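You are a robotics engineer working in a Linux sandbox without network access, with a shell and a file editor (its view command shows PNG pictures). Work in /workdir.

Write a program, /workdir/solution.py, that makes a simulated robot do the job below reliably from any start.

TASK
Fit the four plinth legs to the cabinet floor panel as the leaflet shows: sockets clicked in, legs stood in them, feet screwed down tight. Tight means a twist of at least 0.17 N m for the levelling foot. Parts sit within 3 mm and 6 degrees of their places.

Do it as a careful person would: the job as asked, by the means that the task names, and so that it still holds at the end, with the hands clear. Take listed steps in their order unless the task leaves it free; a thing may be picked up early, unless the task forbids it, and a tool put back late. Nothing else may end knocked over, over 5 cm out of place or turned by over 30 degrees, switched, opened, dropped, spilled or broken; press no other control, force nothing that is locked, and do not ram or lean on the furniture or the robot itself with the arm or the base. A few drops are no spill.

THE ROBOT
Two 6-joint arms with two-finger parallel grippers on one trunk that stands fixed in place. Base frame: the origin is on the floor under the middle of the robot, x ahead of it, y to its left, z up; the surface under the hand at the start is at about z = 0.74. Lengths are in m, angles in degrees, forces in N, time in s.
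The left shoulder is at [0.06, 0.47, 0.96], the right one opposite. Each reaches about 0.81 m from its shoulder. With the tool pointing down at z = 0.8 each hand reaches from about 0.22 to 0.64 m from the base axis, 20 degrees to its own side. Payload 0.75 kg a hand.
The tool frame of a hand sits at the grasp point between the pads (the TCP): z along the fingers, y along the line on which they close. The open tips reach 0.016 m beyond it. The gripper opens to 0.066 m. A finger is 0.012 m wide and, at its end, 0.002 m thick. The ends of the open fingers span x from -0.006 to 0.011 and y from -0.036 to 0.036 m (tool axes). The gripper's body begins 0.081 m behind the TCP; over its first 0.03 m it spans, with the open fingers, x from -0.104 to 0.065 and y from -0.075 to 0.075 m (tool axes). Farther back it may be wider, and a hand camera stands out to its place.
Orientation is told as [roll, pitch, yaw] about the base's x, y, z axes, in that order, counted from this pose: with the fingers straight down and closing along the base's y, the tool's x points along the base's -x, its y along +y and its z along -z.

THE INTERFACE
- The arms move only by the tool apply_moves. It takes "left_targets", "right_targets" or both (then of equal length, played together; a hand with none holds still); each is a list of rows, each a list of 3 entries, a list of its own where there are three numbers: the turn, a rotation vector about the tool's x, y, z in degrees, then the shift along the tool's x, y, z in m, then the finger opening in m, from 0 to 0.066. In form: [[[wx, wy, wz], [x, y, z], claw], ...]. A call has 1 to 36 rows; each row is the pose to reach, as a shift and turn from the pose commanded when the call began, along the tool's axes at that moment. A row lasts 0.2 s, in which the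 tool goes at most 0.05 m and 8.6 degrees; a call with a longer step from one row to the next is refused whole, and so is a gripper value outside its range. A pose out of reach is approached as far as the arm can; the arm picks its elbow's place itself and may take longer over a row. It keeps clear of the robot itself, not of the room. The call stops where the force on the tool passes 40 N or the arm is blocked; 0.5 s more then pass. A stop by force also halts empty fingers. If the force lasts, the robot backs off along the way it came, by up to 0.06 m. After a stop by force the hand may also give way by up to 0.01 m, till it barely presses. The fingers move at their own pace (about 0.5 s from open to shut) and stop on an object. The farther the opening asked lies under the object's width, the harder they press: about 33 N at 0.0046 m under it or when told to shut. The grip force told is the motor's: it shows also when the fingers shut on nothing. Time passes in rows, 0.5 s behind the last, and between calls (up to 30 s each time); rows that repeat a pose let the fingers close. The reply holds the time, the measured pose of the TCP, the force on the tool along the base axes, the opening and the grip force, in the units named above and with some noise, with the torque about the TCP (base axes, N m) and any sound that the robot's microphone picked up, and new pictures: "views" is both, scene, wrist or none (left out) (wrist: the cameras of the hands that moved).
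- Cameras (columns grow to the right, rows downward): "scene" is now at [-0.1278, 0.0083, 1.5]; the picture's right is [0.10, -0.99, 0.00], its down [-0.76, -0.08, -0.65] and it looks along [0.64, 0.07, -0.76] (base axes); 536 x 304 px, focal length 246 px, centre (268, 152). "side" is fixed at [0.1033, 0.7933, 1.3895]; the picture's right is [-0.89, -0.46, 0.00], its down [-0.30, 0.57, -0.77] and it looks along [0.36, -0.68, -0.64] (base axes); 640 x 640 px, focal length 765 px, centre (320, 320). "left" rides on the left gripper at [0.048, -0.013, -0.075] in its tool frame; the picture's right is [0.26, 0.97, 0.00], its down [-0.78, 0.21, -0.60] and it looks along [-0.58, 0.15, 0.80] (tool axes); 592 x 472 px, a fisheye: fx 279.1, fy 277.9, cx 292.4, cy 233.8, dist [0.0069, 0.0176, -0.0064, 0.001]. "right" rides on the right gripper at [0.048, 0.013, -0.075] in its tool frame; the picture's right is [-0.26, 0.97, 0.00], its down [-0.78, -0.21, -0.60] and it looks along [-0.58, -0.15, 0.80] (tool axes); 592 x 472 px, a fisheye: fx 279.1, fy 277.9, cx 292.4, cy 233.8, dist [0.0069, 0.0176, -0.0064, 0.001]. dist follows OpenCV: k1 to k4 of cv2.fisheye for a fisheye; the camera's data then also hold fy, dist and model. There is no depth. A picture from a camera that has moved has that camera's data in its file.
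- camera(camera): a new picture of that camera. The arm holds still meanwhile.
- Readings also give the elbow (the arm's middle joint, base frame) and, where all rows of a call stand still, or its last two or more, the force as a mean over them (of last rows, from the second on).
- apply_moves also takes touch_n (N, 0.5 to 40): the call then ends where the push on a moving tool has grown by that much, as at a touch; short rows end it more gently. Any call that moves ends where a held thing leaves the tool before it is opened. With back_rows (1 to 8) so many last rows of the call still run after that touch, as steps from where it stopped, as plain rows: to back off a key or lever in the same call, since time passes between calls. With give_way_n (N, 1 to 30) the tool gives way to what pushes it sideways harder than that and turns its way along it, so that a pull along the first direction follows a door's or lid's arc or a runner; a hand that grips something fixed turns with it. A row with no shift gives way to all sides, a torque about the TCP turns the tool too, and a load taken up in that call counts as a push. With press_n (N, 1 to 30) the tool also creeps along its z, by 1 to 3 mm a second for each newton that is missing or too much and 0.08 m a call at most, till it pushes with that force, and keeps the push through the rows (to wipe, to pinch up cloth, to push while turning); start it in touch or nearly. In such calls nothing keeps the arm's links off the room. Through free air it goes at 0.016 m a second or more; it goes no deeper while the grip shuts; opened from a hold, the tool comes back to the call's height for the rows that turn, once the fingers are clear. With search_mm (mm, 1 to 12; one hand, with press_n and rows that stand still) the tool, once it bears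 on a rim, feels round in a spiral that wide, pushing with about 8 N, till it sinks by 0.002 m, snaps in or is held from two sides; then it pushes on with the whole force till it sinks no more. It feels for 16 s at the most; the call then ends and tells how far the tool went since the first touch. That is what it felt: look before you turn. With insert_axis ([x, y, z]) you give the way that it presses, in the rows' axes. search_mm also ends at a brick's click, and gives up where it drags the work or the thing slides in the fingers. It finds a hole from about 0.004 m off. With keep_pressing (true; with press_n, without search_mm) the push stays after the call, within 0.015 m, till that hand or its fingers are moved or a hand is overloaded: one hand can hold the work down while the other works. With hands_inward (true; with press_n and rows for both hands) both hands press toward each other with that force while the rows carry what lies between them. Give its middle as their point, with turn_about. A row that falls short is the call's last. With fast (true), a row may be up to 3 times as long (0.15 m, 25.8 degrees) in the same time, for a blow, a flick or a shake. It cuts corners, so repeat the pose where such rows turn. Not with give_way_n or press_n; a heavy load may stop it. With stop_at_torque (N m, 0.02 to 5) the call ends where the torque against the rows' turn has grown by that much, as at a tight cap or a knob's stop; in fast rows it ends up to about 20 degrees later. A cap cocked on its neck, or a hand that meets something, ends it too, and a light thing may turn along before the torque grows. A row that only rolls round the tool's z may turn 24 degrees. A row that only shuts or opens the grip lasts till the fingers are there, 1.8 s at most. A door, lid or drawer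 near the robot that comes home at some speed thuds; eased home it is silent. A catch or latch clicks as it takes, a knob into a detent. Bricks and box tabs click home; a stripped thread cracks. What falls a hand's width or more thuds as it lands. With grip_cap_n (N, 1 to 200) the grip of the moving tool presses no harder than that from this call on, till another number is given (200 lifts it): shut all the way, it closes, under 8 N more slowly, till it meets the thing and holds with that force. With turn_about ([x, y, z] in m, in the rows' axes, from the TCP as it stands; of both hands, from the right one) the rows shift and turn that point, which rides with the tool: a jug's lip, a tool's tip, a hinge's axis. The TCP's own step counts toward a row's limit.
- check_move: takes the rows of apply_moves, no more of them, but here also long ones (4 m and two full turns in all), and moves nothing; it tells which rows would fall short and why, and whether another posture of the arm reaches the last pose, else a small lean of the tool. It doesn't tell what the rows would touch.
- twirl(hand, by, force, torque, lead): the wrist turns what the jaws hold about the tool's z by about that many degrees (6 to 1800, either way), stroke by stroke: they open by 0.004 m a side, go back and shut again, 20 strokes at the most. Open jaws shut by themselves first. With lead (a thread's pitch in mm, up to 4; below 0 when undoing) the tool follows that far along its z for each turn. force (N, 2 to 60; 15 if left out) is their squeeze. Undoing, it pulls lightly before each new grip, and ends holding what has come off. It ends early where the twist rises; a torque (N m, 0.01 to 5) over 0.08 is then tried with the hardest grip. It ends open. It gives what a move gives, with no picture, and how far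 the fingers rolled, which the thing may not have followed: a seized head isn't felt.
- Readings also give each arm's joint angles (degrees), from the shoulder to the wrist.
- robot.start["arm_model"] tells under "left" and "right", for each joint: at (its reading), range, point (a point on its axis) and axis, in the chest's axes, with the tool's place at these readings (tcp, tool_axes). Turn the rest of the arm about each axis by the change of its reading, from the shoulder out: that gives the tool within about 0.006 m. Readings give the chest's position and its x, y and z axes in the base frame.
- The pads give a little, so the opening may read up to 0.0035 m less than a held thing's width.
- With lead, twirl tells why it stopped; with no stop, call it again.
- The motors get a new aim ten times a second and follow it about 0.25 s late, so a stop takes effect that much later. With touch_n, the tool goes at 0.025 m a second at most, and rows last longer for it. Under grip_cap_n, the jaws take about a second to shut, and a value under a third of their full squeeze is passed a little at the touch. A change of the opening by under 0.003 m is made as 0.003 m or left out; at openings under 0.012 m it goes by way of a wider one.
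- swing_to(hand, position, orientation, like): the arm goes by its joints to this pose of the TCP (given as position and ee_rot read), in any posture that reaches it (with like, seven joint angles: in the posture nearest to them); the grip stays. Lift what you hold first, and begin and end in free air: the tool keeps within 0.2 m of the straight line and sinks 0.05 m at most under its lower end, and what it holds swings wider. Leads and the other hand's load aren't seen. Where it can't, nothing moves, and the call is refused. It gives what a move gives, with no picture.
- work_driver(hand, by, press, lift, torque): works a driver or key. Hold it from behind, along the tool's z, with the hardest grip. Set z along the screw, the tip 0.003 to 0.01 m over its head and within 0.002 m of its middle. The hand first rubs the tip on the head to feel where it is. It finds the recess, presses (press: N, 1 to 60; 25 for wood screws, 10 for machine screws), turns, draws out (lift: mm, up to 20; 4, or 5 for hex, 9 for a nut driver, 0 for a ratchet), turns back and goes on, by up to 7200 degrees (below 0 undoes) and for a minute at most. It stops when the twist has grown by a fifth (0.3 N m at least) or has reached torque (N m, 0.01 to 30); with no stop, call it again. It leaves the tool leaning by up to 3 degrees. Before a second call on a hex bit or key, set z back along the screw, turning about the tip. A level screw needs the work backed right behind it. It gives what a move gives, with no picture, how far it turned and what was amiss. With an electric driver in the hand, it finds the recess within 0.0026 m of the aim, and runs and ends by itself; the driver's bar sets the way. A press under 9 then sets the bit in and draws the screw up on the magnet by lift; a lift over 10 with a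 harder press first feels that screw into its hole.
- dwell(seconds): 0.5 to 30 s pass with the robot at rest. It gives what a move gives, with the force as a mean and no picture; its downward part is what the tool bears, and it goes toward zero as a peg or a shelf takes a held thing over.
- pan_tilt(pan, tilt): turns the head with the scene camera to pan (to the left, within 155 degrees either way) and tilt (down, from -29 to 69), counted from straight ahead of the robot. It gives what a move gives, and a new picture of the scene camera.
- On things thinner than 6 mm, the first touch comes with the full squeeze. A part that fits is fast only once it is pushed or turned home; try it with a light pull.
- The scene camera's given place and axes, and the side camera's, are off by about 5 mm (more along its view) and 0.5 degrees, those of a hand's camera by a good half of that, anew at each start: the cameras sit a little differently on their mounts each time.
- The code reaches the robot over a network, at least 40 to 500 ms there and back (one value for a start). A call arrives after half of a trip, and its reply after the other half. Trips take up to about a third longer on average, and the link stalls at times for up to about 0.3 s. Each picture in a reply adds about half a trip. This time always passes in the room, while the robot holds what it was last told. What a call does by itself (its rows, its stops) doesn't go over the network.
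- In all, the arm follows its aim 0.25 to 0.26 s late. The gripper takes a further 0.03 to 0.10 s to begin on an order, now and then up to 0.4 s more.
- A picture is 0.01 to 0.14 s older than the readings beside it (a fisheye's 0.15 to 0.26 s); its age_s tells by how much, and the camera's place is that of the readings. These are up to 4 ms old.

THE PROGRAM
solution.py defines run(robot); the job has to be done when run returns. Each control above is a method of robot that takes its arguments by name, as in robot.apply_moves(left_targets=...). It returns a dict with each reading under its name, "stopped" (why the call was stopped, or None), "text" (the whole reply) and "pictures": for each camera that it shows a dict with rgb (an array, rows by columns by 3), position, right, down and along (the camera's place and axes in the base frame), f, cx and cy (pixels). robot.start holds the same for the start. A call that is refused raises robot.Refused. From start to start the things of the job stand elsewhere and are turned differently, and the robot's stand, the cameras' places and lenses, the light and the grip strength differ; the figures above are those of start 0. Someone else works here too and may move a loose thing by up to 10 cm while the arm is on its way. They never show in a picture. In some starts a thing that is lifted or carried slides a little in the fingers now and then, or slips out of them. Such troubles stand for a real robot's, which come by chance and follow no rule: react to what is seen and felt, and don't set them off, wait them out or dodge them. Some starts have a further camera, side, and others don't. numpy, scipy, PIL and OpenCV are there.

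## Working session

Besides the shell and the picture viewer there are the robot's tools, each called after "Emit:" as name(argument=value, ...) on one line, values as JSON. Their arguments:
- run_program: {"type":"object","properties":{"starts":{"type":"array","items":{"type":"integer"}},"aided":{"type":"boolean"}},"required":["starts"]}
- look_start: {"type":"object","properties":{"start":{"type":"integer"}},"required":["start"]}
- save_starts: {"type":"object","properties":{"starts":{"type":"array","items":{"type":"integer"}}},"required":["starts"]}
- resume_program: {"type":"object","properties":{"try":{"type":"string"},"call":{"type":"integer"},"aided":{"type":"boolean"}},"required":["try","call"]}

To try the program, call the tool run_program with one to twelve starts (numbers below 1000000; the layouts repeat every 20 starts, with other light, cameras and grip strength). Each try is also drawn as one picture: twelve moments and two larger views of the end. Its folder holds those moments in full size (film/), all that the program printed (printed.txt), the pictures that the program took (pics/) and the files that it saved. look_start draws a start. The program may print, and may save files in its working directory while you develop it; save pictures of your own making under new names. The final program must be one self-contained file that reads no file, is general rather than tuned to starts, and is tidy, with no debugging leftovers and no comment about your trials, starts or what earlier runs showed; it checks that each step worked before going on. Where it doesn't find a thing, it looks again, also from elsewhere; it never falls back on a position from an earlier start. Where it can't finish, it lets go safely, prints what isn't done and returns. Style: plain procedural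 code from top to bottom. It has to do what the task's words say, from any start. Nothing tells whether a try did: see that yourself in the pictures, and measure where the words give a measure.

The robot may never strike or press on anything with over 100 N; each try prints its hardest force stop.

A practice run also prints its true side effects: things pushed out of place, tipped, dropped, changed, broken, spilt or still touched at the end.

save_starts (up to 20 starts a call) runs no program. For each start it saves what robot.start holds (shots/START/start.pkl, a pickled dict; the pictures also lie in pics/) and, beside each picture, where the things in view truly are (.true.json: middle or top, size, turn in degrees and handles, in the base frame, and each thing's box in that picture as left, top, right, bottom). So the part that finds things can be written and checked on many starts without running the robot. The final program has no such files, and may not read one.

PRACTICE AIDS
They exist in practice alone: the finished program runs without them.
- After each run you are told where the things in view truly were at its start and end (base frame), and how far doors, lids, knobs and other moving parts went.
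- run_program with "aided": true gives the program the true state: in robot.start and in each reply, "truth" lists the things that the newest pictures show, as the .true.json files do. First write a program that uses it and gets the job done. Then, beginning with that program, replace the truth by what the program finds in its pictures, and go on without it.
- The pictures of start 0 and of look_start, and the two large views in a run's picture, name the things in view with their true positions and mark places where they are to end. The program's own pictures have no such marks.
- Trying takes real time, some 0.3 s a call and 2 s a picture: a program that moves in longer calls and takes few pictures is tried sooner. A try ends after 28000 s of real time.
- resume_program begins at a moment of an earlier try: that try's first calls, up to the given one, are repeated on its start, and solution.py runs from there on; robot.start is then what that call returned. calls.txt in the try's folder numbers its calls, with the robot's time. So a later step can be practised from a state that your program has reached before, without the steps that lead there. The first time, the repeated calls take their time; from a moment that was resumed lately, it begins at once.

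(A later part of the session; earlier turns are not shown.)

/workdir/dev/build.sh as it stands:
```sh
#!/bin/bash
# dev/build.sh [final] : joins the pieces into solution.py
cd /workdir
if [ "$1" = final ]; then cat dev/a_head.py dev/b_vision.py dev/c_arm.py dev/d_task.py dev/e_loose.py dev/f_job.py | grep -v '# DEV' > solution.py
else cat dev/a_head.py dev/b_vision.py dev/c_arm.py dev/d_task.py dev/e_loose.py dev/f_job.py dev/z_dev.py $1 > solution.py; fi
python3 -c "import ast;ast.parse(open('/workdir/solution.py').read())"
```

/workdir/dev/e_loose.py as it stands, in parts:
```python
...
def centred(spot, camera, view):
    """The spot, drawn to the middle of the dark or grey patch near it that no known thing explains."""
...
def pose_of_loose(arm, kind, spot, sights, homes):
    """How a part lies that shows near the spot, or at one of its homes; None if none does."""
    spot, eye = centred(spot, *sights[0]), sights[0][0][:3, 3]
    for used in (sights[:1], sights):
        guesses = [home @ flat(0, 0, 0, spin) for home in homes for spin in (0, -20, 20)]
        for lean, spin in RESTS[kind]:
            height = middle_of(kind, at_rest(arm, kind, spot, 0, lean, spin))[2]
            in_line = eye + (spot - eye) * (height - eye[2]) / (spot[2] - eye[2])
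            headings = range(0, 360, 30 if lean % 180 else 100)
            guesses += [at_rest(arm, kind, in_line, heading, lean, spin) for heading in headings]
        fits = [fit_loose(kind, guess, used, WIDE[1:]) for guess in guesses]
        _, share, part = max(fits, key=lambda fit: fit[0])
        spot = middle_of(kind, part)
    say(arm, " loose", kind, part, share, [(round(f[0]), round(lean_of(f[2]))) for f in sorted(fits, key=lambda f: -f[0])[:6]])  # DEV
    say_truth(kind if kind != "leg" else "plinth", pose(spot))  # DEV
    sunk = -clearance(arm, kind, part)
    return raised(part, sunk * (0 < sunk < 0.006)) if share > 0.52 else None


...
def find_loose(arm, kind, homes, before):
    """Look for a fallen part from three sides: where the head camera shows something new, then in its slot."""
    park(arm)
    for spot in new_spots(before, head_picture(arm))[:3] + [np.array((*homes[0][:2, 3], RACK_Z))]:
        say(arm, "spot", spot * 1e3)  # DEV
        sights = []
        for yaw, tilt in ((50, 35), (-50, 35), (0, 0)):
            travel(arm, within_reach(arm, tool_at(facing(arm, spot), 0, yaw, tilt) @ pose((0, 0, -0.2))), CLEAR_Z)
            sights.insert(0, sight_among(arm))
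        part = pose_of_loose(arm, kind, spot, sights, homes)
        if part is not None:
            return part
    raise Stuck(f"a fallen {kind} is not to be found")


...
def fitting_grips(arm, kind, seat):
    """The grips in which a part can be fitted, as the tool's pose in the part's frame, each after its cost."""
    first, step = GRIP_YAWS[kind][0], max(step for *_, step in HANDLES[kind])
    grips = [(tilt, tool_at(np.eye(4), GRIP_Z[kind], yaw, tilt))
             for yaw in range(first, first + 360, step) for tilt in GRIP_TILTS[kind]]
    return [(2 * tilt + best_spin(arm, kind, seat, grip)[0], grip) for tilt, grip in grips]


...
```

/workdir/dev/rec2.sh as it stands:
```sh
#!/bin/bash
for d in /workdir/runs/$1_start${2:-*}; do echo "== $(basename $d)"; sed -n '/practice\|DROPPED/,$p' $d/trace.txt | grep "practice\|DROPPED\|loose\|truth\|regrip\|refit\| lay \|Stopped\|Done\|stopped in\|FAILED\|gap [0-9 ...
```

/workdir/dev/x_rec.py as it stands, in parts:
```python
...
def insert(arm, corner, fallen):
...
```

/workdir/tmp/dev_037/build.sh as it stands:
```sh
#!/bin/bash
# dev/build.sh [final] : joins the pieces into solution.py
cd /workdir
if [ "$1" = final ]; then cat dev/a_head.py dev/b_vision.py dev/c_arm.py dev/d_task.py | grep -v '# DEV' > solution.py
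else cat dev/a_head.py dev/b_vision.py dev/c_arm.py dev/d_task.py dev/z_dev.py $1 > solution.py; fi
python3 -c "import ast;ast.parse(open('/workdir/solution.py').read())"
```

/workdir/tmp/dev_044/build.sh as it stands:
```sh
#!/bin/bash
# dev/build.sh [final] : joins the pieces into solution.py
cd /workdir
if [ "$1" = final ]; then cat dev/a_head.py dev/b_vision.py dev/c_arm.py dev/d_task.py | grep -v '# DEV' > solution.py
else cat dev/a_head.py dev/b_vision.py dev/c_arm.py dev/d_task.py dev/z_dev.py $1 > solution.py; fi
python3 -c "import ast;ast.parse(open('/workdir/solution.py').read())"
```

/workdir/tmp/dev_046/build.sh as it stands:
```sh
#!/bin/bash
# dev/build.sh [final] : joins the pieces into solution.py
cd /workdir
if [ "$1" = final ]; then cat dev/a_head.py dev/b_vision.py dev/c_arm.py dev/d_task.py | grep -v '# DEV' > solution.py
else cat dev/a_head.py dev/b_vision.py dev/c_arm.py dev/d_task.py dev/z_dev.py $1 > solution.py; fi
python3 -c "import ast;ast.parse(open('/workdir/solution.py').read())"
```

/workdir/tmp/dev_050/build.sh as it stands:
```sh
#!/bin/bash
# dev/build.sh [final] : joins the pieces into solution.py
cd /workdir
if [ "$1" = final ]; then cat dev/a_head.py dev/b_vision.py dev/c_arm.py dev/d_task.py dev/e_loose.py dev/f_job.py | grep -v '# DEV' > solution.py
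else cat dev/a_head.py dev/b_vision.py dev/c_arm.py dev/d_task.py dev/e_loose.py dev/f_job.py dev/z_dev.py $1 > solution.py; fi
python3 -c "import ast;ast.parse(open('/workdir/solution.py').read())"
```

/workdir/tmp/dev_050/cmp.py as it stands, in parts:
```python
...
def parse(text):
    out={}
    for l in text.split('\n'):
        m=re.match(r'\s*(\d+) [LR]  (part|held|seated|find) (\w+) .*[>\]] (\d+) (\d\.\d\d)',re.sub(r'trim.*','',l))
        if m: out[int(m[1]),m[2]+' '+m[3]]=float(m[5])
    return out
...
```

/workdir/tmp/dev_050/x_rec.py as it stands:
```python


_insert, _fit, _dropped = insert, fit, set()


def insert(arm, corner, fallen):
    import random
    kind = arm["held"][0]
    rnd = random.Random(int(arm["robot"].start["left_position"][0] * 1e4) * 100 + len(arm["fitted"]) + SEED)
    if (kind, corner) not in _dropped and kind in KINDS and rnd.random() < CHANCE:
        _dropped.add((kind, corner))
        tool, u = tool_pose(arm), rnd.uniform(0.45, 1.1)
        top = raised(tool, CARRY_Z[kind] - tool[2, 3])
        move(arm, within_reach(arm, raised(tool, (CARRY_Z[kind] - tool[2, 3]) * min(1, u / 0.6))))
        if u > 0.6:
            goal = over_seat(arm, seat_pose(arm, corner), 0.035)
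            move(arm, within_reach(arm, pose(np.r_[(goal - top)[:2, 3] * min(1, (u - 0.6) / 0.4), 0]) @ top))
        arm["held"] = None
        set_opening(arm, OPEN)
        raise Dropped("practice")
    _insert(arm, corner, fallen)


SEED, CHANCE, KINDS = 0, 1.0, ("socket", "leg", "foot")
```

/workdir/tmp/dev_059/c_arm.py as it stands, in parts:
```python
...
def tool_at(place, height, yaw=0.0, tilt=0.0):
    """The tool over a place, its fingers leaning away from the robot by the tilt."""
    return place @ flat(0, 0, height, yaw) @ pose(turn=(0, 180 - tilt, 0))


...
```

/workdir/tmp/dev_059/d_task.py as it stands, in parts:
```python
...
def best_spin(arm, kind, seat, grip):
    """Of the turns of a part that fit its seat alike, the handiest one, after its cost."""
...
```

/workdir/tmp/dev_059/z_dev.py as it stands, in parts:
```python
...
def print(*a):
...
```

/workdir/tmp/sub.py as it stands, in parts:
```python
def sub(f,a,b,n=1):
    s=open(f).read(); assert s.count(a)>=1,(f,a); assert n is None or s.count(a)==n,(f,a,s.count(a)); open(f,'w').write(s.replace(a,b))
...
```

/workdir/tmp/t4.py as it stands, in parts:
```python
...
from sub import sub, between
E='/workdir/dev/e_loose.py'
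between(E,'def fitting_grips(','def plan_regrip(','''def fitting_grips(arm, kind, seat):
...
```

```bash
cd /workdir && dev/build.sh final && dev/rec2.sh 060 '*' 170 | cut -c1-170; grep -h "passed its limit" runs/060_start*/trace.txt | cut -c1-200
```

```text
== 060_start0
  61 L practice drop 0.86
  62 L DROPPED socket <399.5 270.3 914.7 yaw -17.7 lean 178.9>
  82 L  loose socket <363.6 404.0 yaw -17.7> 0.00 
  94 L  loose socket <413.7 193.1 yaw 29.1> 0.10 
Stopped: a fallen socket is not to be found. 
== 060_start14
 260 R practice drop 0.67
 261 R DROPPED socket <406.6 -294.7 917.7 yaw -6.9 lean 178.7>
 281 R  loose socket <408.7 -294.6 776.6 yaw 173.2 lean 1.8> 0.92 
 281 -    truth leg socket [0.402, -0.285, 0.787] -95.00 0 [0.768, 0.807]
 282 R  regrip True p <0.0 0.0 24.0 yaw 180.0 lean 180.0> tool <408.9 -293.9 803.6 yaw -6.8 lean 178.2> [-1.7 0.3 -6.8]
 317 R   gap -0.33 <1.5 -1.0 10.7 yaw 0.3 lean 0.2>
 364 L   gap -2.05 <4.3 -0.9 21.0 yaw -0.5 lean 0.8>
 398 R practice drop 1.17
 399 R DROPPED leg <471.0 -123.0 885.3 yaw 2.3 lean 160.3>
 422 R  loose leg <471.3 -120.4 761.7 yaw -9.2 lean 0.3> 0.96 
 423 R  regrip True p <0.0 0.0 87.0 yaw 15.0 lean 160.0> tool <471.2 -120.8 848.7 yaw 5.8 lean 159.9> [1.3 -20.1 5.7]
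 520 R   gap -1.20 <4.8 8.7 21.8 yaw 0.3 lean 1.6>
 521 R   gap -1.55 <3.7 20.2 21.4 yaw -0.3 lean 1.8>
 778 L practice drop 1.04
 779 L DROPPED foot <411.4 224.9 939.7 yaw 1.4 lean 179.1>
 799 L  loose foot <567.9 320.0 742.1 yaw -34.7 lean 54.3> 0.86 
 799 -    truth foot [0.579, 0.317, 0.758] -24.00 55 [0.724, 0.793]
 800 L  regrip False p <-0.5 0.1 35.0 yaw -15.0 lean 130.0> tool <589.0 301.4 762.9 yaw -43.6 lean 174.9> [-1.0 5.1 -43.6]
 827 L  lay 55.00 <425.8 429.5 799.3 yaw 90.2 lean 174.7> [-4.2 4.0 90.1]
 851 L  loose foot <423.4 402.9 770.5 yaw 117.3 lean 53.6> 0.89 
 851 -    truth foot [0.419, 0.422, 0.786] 90.00 55 [0.751, 0.821]
 852 L  regrip True p <0.0 0.0 41.0 yaw 165.0 lean 180.0> tool <414.8 434.8 794.9 yaw -71.9 lean 126.4> [-36.6 -43.5 -64.4]
 978 R   gap -1.42 <1.3 7.3 20.6 yaw -0.3 lean 1.7>
Done: four sockets are clicked in, four legs stand in them and four feet are tight.
== 060_start205
  83 L practice drop 0.40
  84 L DROPPED socket <346.4 430.0 888.7 yaw -22.4 lean 179.5>
 104 L  loose socket <352.0 429.3 767.3 yaw -142.7 lean 1.1> 0.96 
 104 -    truth leg socket [0.348, 0.429, 0.776] -113.00 0 [0.757, 0.796]
 105 L  regrip True p <0.0 0.0 24.0 yaw 180.0 lean 180.0> tool <352.1 429.7 791.3 yaw 37.3 lean 178.9> [-1.0 0.6 37.3]
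 140 L   gap -0.46 <-0.9 -0.2 10.5 yaw 0.2 lean 0.1>
 141 L   gap -0.86 <-3.5 -2.8 10.1 yaw -1.1 lean 0.3>
 161 L   gap 0.20 <0.6 -1.1 11.2 yaw 0.0 lean 0.4>
 162 L   gap -0.03 <0.3 -3.1 11.0 yaw -0.1 lean 0.8>
 221 R practice drop 1.39
 222 R DROPPED socket <401.4 -98.0 807.4 yaw -9.8 lean 179.7>
 243 R  loose socket <404.5 -97.1 758.9 yaw -130.1 lean 1.1> 0.98 
 243 -    truth leg socket [0.404, -0.104, 0.768] -101.00 0 [0.748, 0.787]
 244 R  regrip True p <0.0 0.0 24.0 yaw 180.0 lean 180.0> tool <404.6 -96.7 782.9 yaw 49.9 lean 178.9> [-1.0 0.5 49.9]
 380 R practice drop 0.81
 381 R DROPPED socket <404.6 -219.0 919.0 yaw -2.4 lean 179.5>
 402 R  loose socket <406.9 -83.7 783.4 yaw -172.8 lean 179.3> 0.98 
 402 -    truth leg socket [0.404, -0.089, 0.777] 97.00 180 [0.758, 0.797]
 403 R  regrip False p <-1.5 5.4 3.0 yaw -75.0 lean 50.0> tool <406.2 -89.3 783.2 yaw -97.8 lean 129.6> [43.1 36.8 -90.5]
 425 R  lay 111.00 <394.3 -48.2 793.6 yaw -74.8 lean 161.0> [-12.3 -16.3 -74.0]
 451 R  loose socket <387.4 -42.0 783.1 yaw -160.7 lean 111.6> 1.00 
 452 R  regrip False p <0.0 2.4 7.6 yaw -90.0 lean 110.0> tool <390.1 -49.5 785.3 yaw -69.9 lean 138.4> [25.6 36.1 -66.6]
 474 R  lay 24.00 <394.0 -51.0 784.9 yaw -44.9 lean 134.0> [-18.2 -43.5 -42.4]
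 500 R  loose socket <388.1 -40.0 766.7 yaw -135.3 lean 1.5> 0.99 
 500 -    truth leg socket [0.386, -0.045, 0.777] -46.00 0 [0.758, 0.797]
 501 R  regrip True p <0.0 0.0 24.0 yaw 180.0 lean 180.0> tool <387.8 -39.5 793.5 yaw 44.7 lean 178.5> [-1.5 -0.2 44.7]
 582 L   gap -2.22 <2.3 -0.1 20.8 yaw -0.0 lean 0.6>
 630 R   gap -4.10 <1.1 0.3 18.9 yaw 0.1 lean 0.2>
 743 L practice drop 0.50
 744 L DROPPED foot <426.7 399.5 945.8 yaw -7.8 lean 179.0>
 764 L  loose foot <528.5 187.7 846.4 yaw -20.1 lean 4.2> 0.47 
Stopped: a fallen foot is not to be found. 
== 060_start235
 563 R practice drop 0.41
 564 R DROPPED foot <479.0 -290.8 927.0 yaw 8.9 lean 179.8>
 585 R  loose foot <405.7 -289.2 800.4 yaw -146.2 lean 179.4> 0.85 
 585 -    truth foot [0.401, -0.298, 0.786] -56.00 180 [0.768, 0.805]
 586 R  regrip False p <-1.4 -5.3 8.5 yaw 75.0 lean 60.0> tool <401.7 -285.6 795.8 yaw 138.8 lean 120.1> [-71.0 25.9 122.8]
 607 R  lay 70.00 <332.2 43.9 783.3 yaw -14.6 lean 130.0> [-6.5 -49.7 -13.6]
 638 R  loose foot <323.3 43.8 763.7 yaw -27.1 lean 55.4> 0.88 
 639 R  regrip False p <1.4 -0.4 34.9 yaw -15.0 lean 150.0> tool <346.7 25.8 786.3 yaw -35.9 lean 154.5> [10.7 23.6 -34.6]
 667 R  lay 55.00 <393.7 59.5 786.3 yaw -74.7 lean 155.0> [16.1 21.5 -73.5]
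 698 R  loose foot <385.2 86.1 763.0 yaw -61.5 lean 53.4> 0.95 
 698 -    truth foot [0.391, 0.067, 0.777] -7.00 55 [0.736, 0.817]
 699 R  regrip True p <0.0 0.0 41.0 yaw -15.0 lean 155.0> tool <394.2 54.5 791.9 yaw -70.7 lean 151.4> [21.1 21.8 -68.1]
 713 R    move 3 [-3.8 -1.9 37.0]  -> [390.5 48.0 807.5] [24.3 19.5 -64.7] F [-0.5 0.3 -1.1] g 63.00 stopped in row 3 (right hand): the force on the tool passed its limit
 744 R  loose foot <393.6 114.9 760.1 yaw -117.6 lean 52.7> 0.92 
 744 -    truth foot [0.388, 0.095, 0.776] -22.00 54 [0.736, 0.817]
 745 R  regrip True p <0.0 0.0 41.0 yaw -15.0 lean 150.0> tool <375.4 87.9 784.9 yaw -126.7 lean 157.1> [23.1 16.5 -125.4]
 874 L    move 2 [-3.0 -1.7 -23.2]  -> [482.3 464.9 809.0] [0.5 0.8 14.2] F [0.1 0.1 -2.2] g 8.10 stopped in row 2 (left hand): the held thing left the tool
 874 L DROPPED foot <482.3 464.9 809.0 yaw 14.2 lean 179.1>
 896 L  loose foot <485.7 467.5 744.0 yaw -1.0 lean 0.5> 1.00 
 897 L  regrip False p <3.9 1.0 41.4 yaw 15.0 lean 180.0> tool <489.3 468.6 785.5 yaw 14.0 lean 179.5> [-0.3 -0.4 14.0]
 919 L  lay 55.00 <445.1 445.4 799.4 yaw 90.2 lean 125.1> [-42.9 42.7 82.5]
 947 L  loose foot <439.4 411.6 772.7 yaw 136.2 lean 53.6> 0.92 
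 947 -    truth foot [0.434, 0.413, 0.787] -40.00 55 [0.752, 0.821]
 948 L  regrip True p <0.0 0.0 41.0 yaw -165.0 lean 180.0> tool <418.1 436.7 801.8 yaw -34.3 lean 126.4> [-32.7 -42.9 -23.0]
1061 R practice drop 1.12
1062 R DROPPED foot <340.8 -66.0 937.8 yaw 1.0 lean 178.9>
1082 R  loose foot <359.9 -66.7 792.6 yaw 96.3 lean 172.6> 0.95 
1082 -    truth foot [0.358, -0.07, 0.779] -83.00 174 [0.757, 0.801]
1083 R  regrip False p <11.4 3.0 2.4 yaw -165.0 lean 50.0> tool <357.8 -78.1 794.0 yaw -98.7 lean 126.5> [41.2 44.6 -93.7]
1104 R  lay 70.00 <424.3 -312.8 796.7 yaw -60.1 lean 120.2> [-31.2 -54.0 -54.3]
1132 R  loose foot <426.2 -307.3 774.5 yaw -49.0 lean 55.2> 0.91 
1132 -    truth foot [0.429, -0.327, 0.786] 104.00 55 [0.751, 0.821]
1133 R  regrip True p <0.0 0.0 41.0 yaw 15.0 lean 180.0> tool <442.5 -336.8 801.0 yaw -38.9 lean 124.8> [41.6 37.0 -23.5]
Done: four sockets are clicked in, four legs stand in them and four feet are tight.
== 060_start3
 468 L practice drop 1.08
 469 L DROPPED foot <554.9 209.6 946.2 yaw 0.3 lean 179.6>
 488 L  loose foot <697.7 244.0 773.3 yaw 89.5 lean 179.2> 0.94 
 488 -    truth foot [0.682, 0.222, 0.759] -3.00 180 [0.74, 0.777]
 489 L  regrip False p <-4.0 4.0 6.5 yaw -45.0 lean 40.0> tool <693.8 248.1 769.8 yaw 134.5 lean 139.5> [-47.4 19.0 127.4]
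 512 L  lay 90.00 <407.2 143.5 789.5 yaw 59.9 lean 130.1> [26.0 -45.1 55.9]
 540 L  loose foot <411.2 138.2 783.2 yaw 59.5 lean 94.0> 0.92 
 540 -    truth foot [0.4, 0.14, 0.784] -35.00 94 [0.746, 0.822]
 541 L  regrip False p <-4.5 1.2 32.6 yaw -15.0 lean 80.0> tool <427.4 166.8 788.2 yaw 60.6 lean 173.4> [5.6 -4.0 60.4]
 561 L  lay 55.00 <363.0 90.2 791.8 yaw 29.8 lean 135.0> [11.8 -43.9 28.2]
 586 L  loose foot <346.6 77.9 764.9 yaw 37.6 lean 56.4> 0.91 
 586 -    truth foot [0.338, 0.074, 0.777] -32.00 55 [0.736, 0.817]
 587 L  regrip True p <0.0 0.0 41.0 yaw -15.0 lean 155.0> tool <376.2 95.0 790.5 yaw 29.2 lean 148.6> [-9.3 30.4 28.1]
 715 R practice drop 0.73
 716 R DROPPED foot <493.1 -242.4 981.3 yaw -9.6 lean 178.6>
 735 R  loose foot <656.6 52.5 745.4 yaw -165.4 lean 54.2> 0.94 
 735 -    truth foot [0.627, 0.055, 0.759] 17.00 55 [0.724, 0.794]
Stopped: a fallen foot lies where the hand cannot take it. 
== 060_start9
 226 L practice drop 1.17
 227 L DROPPED socket <528.0 204.5 806.5 yaw -13.8 lean 179.4>
 247 L  loose socket <530.7 204.5 757.6 yaw 107.5 lean 0.8> 0.98 
 247 -    truth leg socket [0.53, 0.198, 0.768] -103.00 0 [0.748, 0.787]
 248 L  regrip True p <0.0 0.0 24.0 yaw 180.0 lean 180.0> tool <531.1 204.5 781.6 yaw -72.5 lean 179.2> [-0.5 0.7 -72.5]
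 358 L   gap -1.98 <5.2 -0.4 21.0 yaw -0.3 lean 1.2>
 403 R   gap -1.76 <2.3 1.6 21.2 yaw 0.5 lean 0.5>
 431 L practice drop 0.37
 432 L DROPPED leg <607.6 451.6 943.3 yaw 0.9 lean 159.4>
 454 L  loose leg <373.2 241.6 763.0 yaw -33.8> 0.17 
Stopped: a fallen leg is not to be found. 
 713 R    move 3 [-3.8 -1.9 37.0]  -> [390.5 48.0 807.5] [24.3 19.5 -64.7] F [-0.5 0.3 -1.1] g 63.00 stopped in row 3 (right hand): the force on the tool passed its limit at 40 N (the readings are fro
```

```bash
cd /workdir && sed -n '/practice/,$p' runs/060_start0/trace.txt | cut -c1-150 | head -12; ls runs/060_start0/pics | grep scene | grep png; python3 - <<'EOF'
import glob,cv2,numpy as np
f=sorted(glob.glob('/workdir/runs/060_start0/pics/*scene*.png'))[-2:]
ims=[cv2.resize(cv2.imread(x)[60:260,80:330],None,fx=2.4,fy=2.4,interpolation=cv2.INTER_CUBIC) for x in f]
cv2.imwrite('/workdir/tmp/a.png',np.hstack(ims)); print(f)
EOF
```

```text
  61 L practice drop 0.86
  62 L DROPPED socket <399.5 270.3 914.7 yaw -17.7 lean 178.9>
  70 L spot [291.8 323.3]
  82 L  loose socket <363.6 404.0 yaw -17.7> 0.00 [(-48, 0), (-48, 0), (-48, 0), (-48, 0), (-48, 0), (-48, 0)]
  82 L spot [363.6 404.0]
  94 L  loose socket <413.7 193.1 yaw 29.1> 0.10 [(-39, 0), (-40, 111), (-43, 50), (-43, 50), (-45, 111), (-48, 0)]
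Stopped: a fallen socket is not to be found. Not done: near left socket, near right socket, far left socket, far right socket, far left leg, far right
  94 - STOPPED
000_scene.png
004_scene.png
005_scene.png
027_scene.png
028_scene.png
029_scene.png
054_scene.png
055_scene.png
085_scene.png
['/workdir/runs/060_start0/pics/055_scene.png', '/workdir/runs/060_start0/pics/085_scene.png']
```

View /workdir/tmp/a.png

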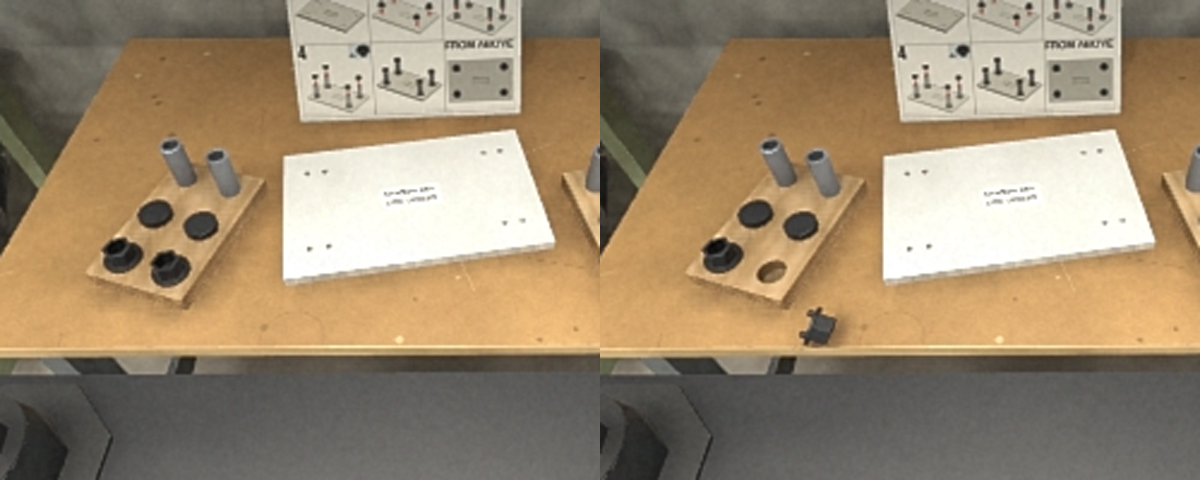

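```bash
cd /workdir && cat > tmp/t5.py <<'EOF'
import sys; sys.path.insert(0,'/workdir/tmp')
from sub import sub, between
E='/workdir/dev/e_loose.py'
sub(E,'''    spot, eye = centred(spot, *sights[0]), sights[0][0][:3, 3]
''','''    eye = sights[0][0][:3, 3]
''')
sub(E,'''        part = pose_of_loose(arm, kind, spot, sights, homes)
        if part is not None:
            return part
''','''        say(arm, "centred", centred(spot, *sights[0]) * 1e3)  # DEV
        for start in (centred(spot, *sights[0]), spot):
            part = pose_of_loose(arm, kind, start, sights, homes)
            if part is not None:
                return part
''')
sub(E,'''    grips = [(tilt, tool_at(np.eye(4), GRIP_Z[kind], yaw, tilt))
             for yaw in range(first, first + 360, step) for tilt in GRIP_TILTS[kind]]
    return [(2 * tilt + best_spin(arm, kind, seat, grip)[0], grip) for tilt, grip in grips]
''','''    grips = [(2 * tilt + 1e4 * rise, tool_at(np.eye(4), GRIP_Z[kind] + rise, yaw, tilt))
             for yaw in range(first, first + 360, step) for tilt in GRIP_TILTS[kind] for rise in (0, 0.003)]
    return [(cost + best_spin(arm, kind, seat, grip)[0], grip) for cost, grip in grips]
''')
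EOF
python3 tmp/t5.py; sed -n 1,54p dev/replay.py | cut -c1-170 | head -60
```

```text
"""python3 dev/replay.py RUN [--now] [CALL[,CALL..] ...] : replays a run's log through its (or the present) program and draws the fits at those calls."""
import sys, pickle, types, cv2, numpy as np
sys.path.insert(0, '/workdir/dev')
from mont import mont
class Done(BaseException): pass
def replay(run, now=False, upto=None, quiet=False, moves=False, keep=(), hook=None):
    L = pickle.load(open(f'/workdir/runs/{run}/log.pkl', 'rb'))
    import os
    numbers = sorted({int(f.split('_')[0]) for f in os.listdir(f'/workdir/runs/{run}/pics') if f.endswith('.png')})
    index = dict(zip([i for i, l in enumerate(L) if l[2].get('pictures')], numbers))
    def full(i):
        r = dict(L[i][2])
        if r.get('pictures'):
            r['pictures'] = {c: dict(p, rgb=cv2.imread(f'/workdir/runs/{run}/pics/{index[i]:03d}_{c}.png')[..., ::-1]) for c, p in r['pictures'].items()}
        return r
    class Robot:
        class Refused(Exception): pass
        def __init__(s): s.start = full(0); s.i = 0
        def __getattr__(s, name):
            def call(**kw):
                s.i += 1
                if s.i >= len(L) or (upto and s.i > upto): raise Done()
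                if L[s.i][0] != name or L[s.i][1].get('views') != kw.get('views'): print('DIVERGED at', s.i, name, L[s.i][0]); raise Done()
                return full(s.i)
            return call
    m = types.ModuleType('sol')
    exec(compile(open('/workdir/solution.py' if now else f'/workdir/runs/{run}/solution.py').read(), 'sol', 'exec'), m.__dict__)
    m.MARK['replay'] = True; m.MARK['moves'] = moves; m.MARK['keep'] = keep
    keeper = m.trace_fit
    m.trace_fit = lambda *a: keeper(*a) if m.MARK['calls'] in keep else None
    if quiet: m.say = lambda *a: None
    if hook: hook(m)
    try: m.run(Robot())
    except Done: pass
    return m, L
def draw(m, fits, zoom=2, gamma=0.6):
    view = fits[0][1]
    im = (255 * (view['rgb'][..., ::-1] / 255.) ** gamma).astype(np.uint8)
    im = cv2.resize(im, None, fx=zoom, fy=zoom, interpolation=cv2.INTER_CUBIC)
    for _, view, rows, targets, weight, err, frame in fits:
        for q, w, e in zip(m.pixels(view, m.carry(frame, rows[:, :3])), weight, err):
            cv2.circle(im, tuple(int(v) for v in ((q + 0.5) * zoom - 0.5) * 16), 8 * zoom, (255, 0, 0) if w == 0 else (0, 255, 0) if abs(e) < 1 else (0, 0, 255), -1, cv2.
    return im
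if __name__ == '__main__':
    args = [a for a in sys.argv[2:] if not a.startswith('--')]
    calls = [int(a) for a in args]
    m, L = replay(sys.argv[1], '--now' in sys.argv, max(calls) if calls else None, quiet='--say' not in sys.argv and bool(calls), moves='--moves' in sys.argv, keep=calls)
    ims = []
    for c in calls:
        fits = [f for f in m.FITS if f[0] == c]
        if '--last' in sys.argv: fits = fits[-1:]
        if '--crop' in sys.argv: ims.append(draw(m, fits, 3)[240:1080, 450:1350])
        else: ims.append(draw(m, fits, 2))
    if ims: mont(ims, 1 if len(ims) == 1 else 2 if len(ims) <= 4 else 3, '/workdir/tmp/m.png', 1.0 if len(ims) == 1 else 0.62 if len(ims) <= 4 else 0.5, calls)
```

```bash
cd /workdir && dev/build.sh dev/x_rec.py && cd tmp && python3 ../dev/replay.py 060_start0 --now 2>&1 | sed -n '/practice/,$p' | cut -c1-190; cd .. && dev/build.sh final
```

```text
  61 L practice drop 0.86
  62 L DROPPED socket <399.5 270.3 914.7 yaw -17.7 lean 178.9>
  70 L spot [291.8 323.3]
  82 L centred [228.7 317.3]
  82 L  loose socket <363.6 404.0 yaw -17.7> 0.00 [(-48, 0), (-48, 0), (-48, 0), (-48, 0), (-48, 0), (-48, 0)]
  82 L  loose socket <274.7 321.8 766.2 yaw -112.1 lean 111.5> 0.98 [(182, 112), (179, 112), (151, 112), (151, 112), (134, 112), (108, 112)]
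  82 -    truth leg socket [0.28, 0.318, 0.764] 159.00 111 [0.722, 0.807]
DIVERGED at 83 check_move apply_moves
```

```bash
cd /workdir && dev/build.sh final && mkdir -p tmp/dev_061 && cp dev/[a-f]_*.py dev/z_dev.py solution.py tmp/dev_061/ && python3 - <<'EOF'
import ast,builtins
src=open('solution.py').read(); tree=ast.parse(src)
names=[n.id for n in ast.walk(tree) if isinstance(n,ast.Name) and isinstance(n.ctx,ast.Load)]
for n in tree.body:
    ds=[n.name] if isinstance(n,(ast.FunctionDef,ast.ClassDef)) else [x.id for t in getattr(n,'targets',[]) for x in ast.walk(t) if isinstance(x,ast.Name)]
    for d in ds:
        if d not in names: print('unused global',d)
    if isinstance(n,ast.FunctionDef):
        st={x.id for x in ast.walk(n) if isinstance(x,ast.Name) and isinstance(x.ctx,ast.Store)}|{a.arg for a in n.args.args}
        ld={x.id for x in ast.walk(n) if isinstance(x,ast.Name) and isinstance(x.ctx,ast.Load)}
        if st-ld-{'_'}: print(n.name,'unused',st-ld-{'_'})
defined={x.id for x in ast.walk(tree) if isinstance(x,ast.Name) and isinstance(x.ctx,ast.Store)}|{x.name for x in ast.walk(tree) if isinstance(x,(ast.FunctionDef,ast.ClassDef))}|{a.arg for a in ast.walk(tree) if isinstance(a,ast.arg)}|set(dir(builtins))
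print('imports etc.',set(names)-defined)
print([i for i,l in enumerate(src.split('\n'),1) if len(l)>120], len(src.split('\n')))
EOF
grep -n -E "DEV|say\(|trace|truth|open\(|pickle|print\(" solution.py | cut -c1-150; md5sum solution.py
```

```text
unused global run
imports etc. {'math', 'least_squares', 'Rotation', 'itertools', 'ConvexHull', 'KDTree', 'np', 'cv2', 'trouble'}
[] 1490
1454:        print("While putting a part back,", trouble)
1483:        print("Done: four sockets are clicked in, four legs stand in them and four feet are tight.")
1487:        print(f"Stopped: {trouble}. Not done: {', '.join(left) or 'pushing the panel back'}.")
5ae00ac3af1da9d92e05544c45c682b2  solution.py
```

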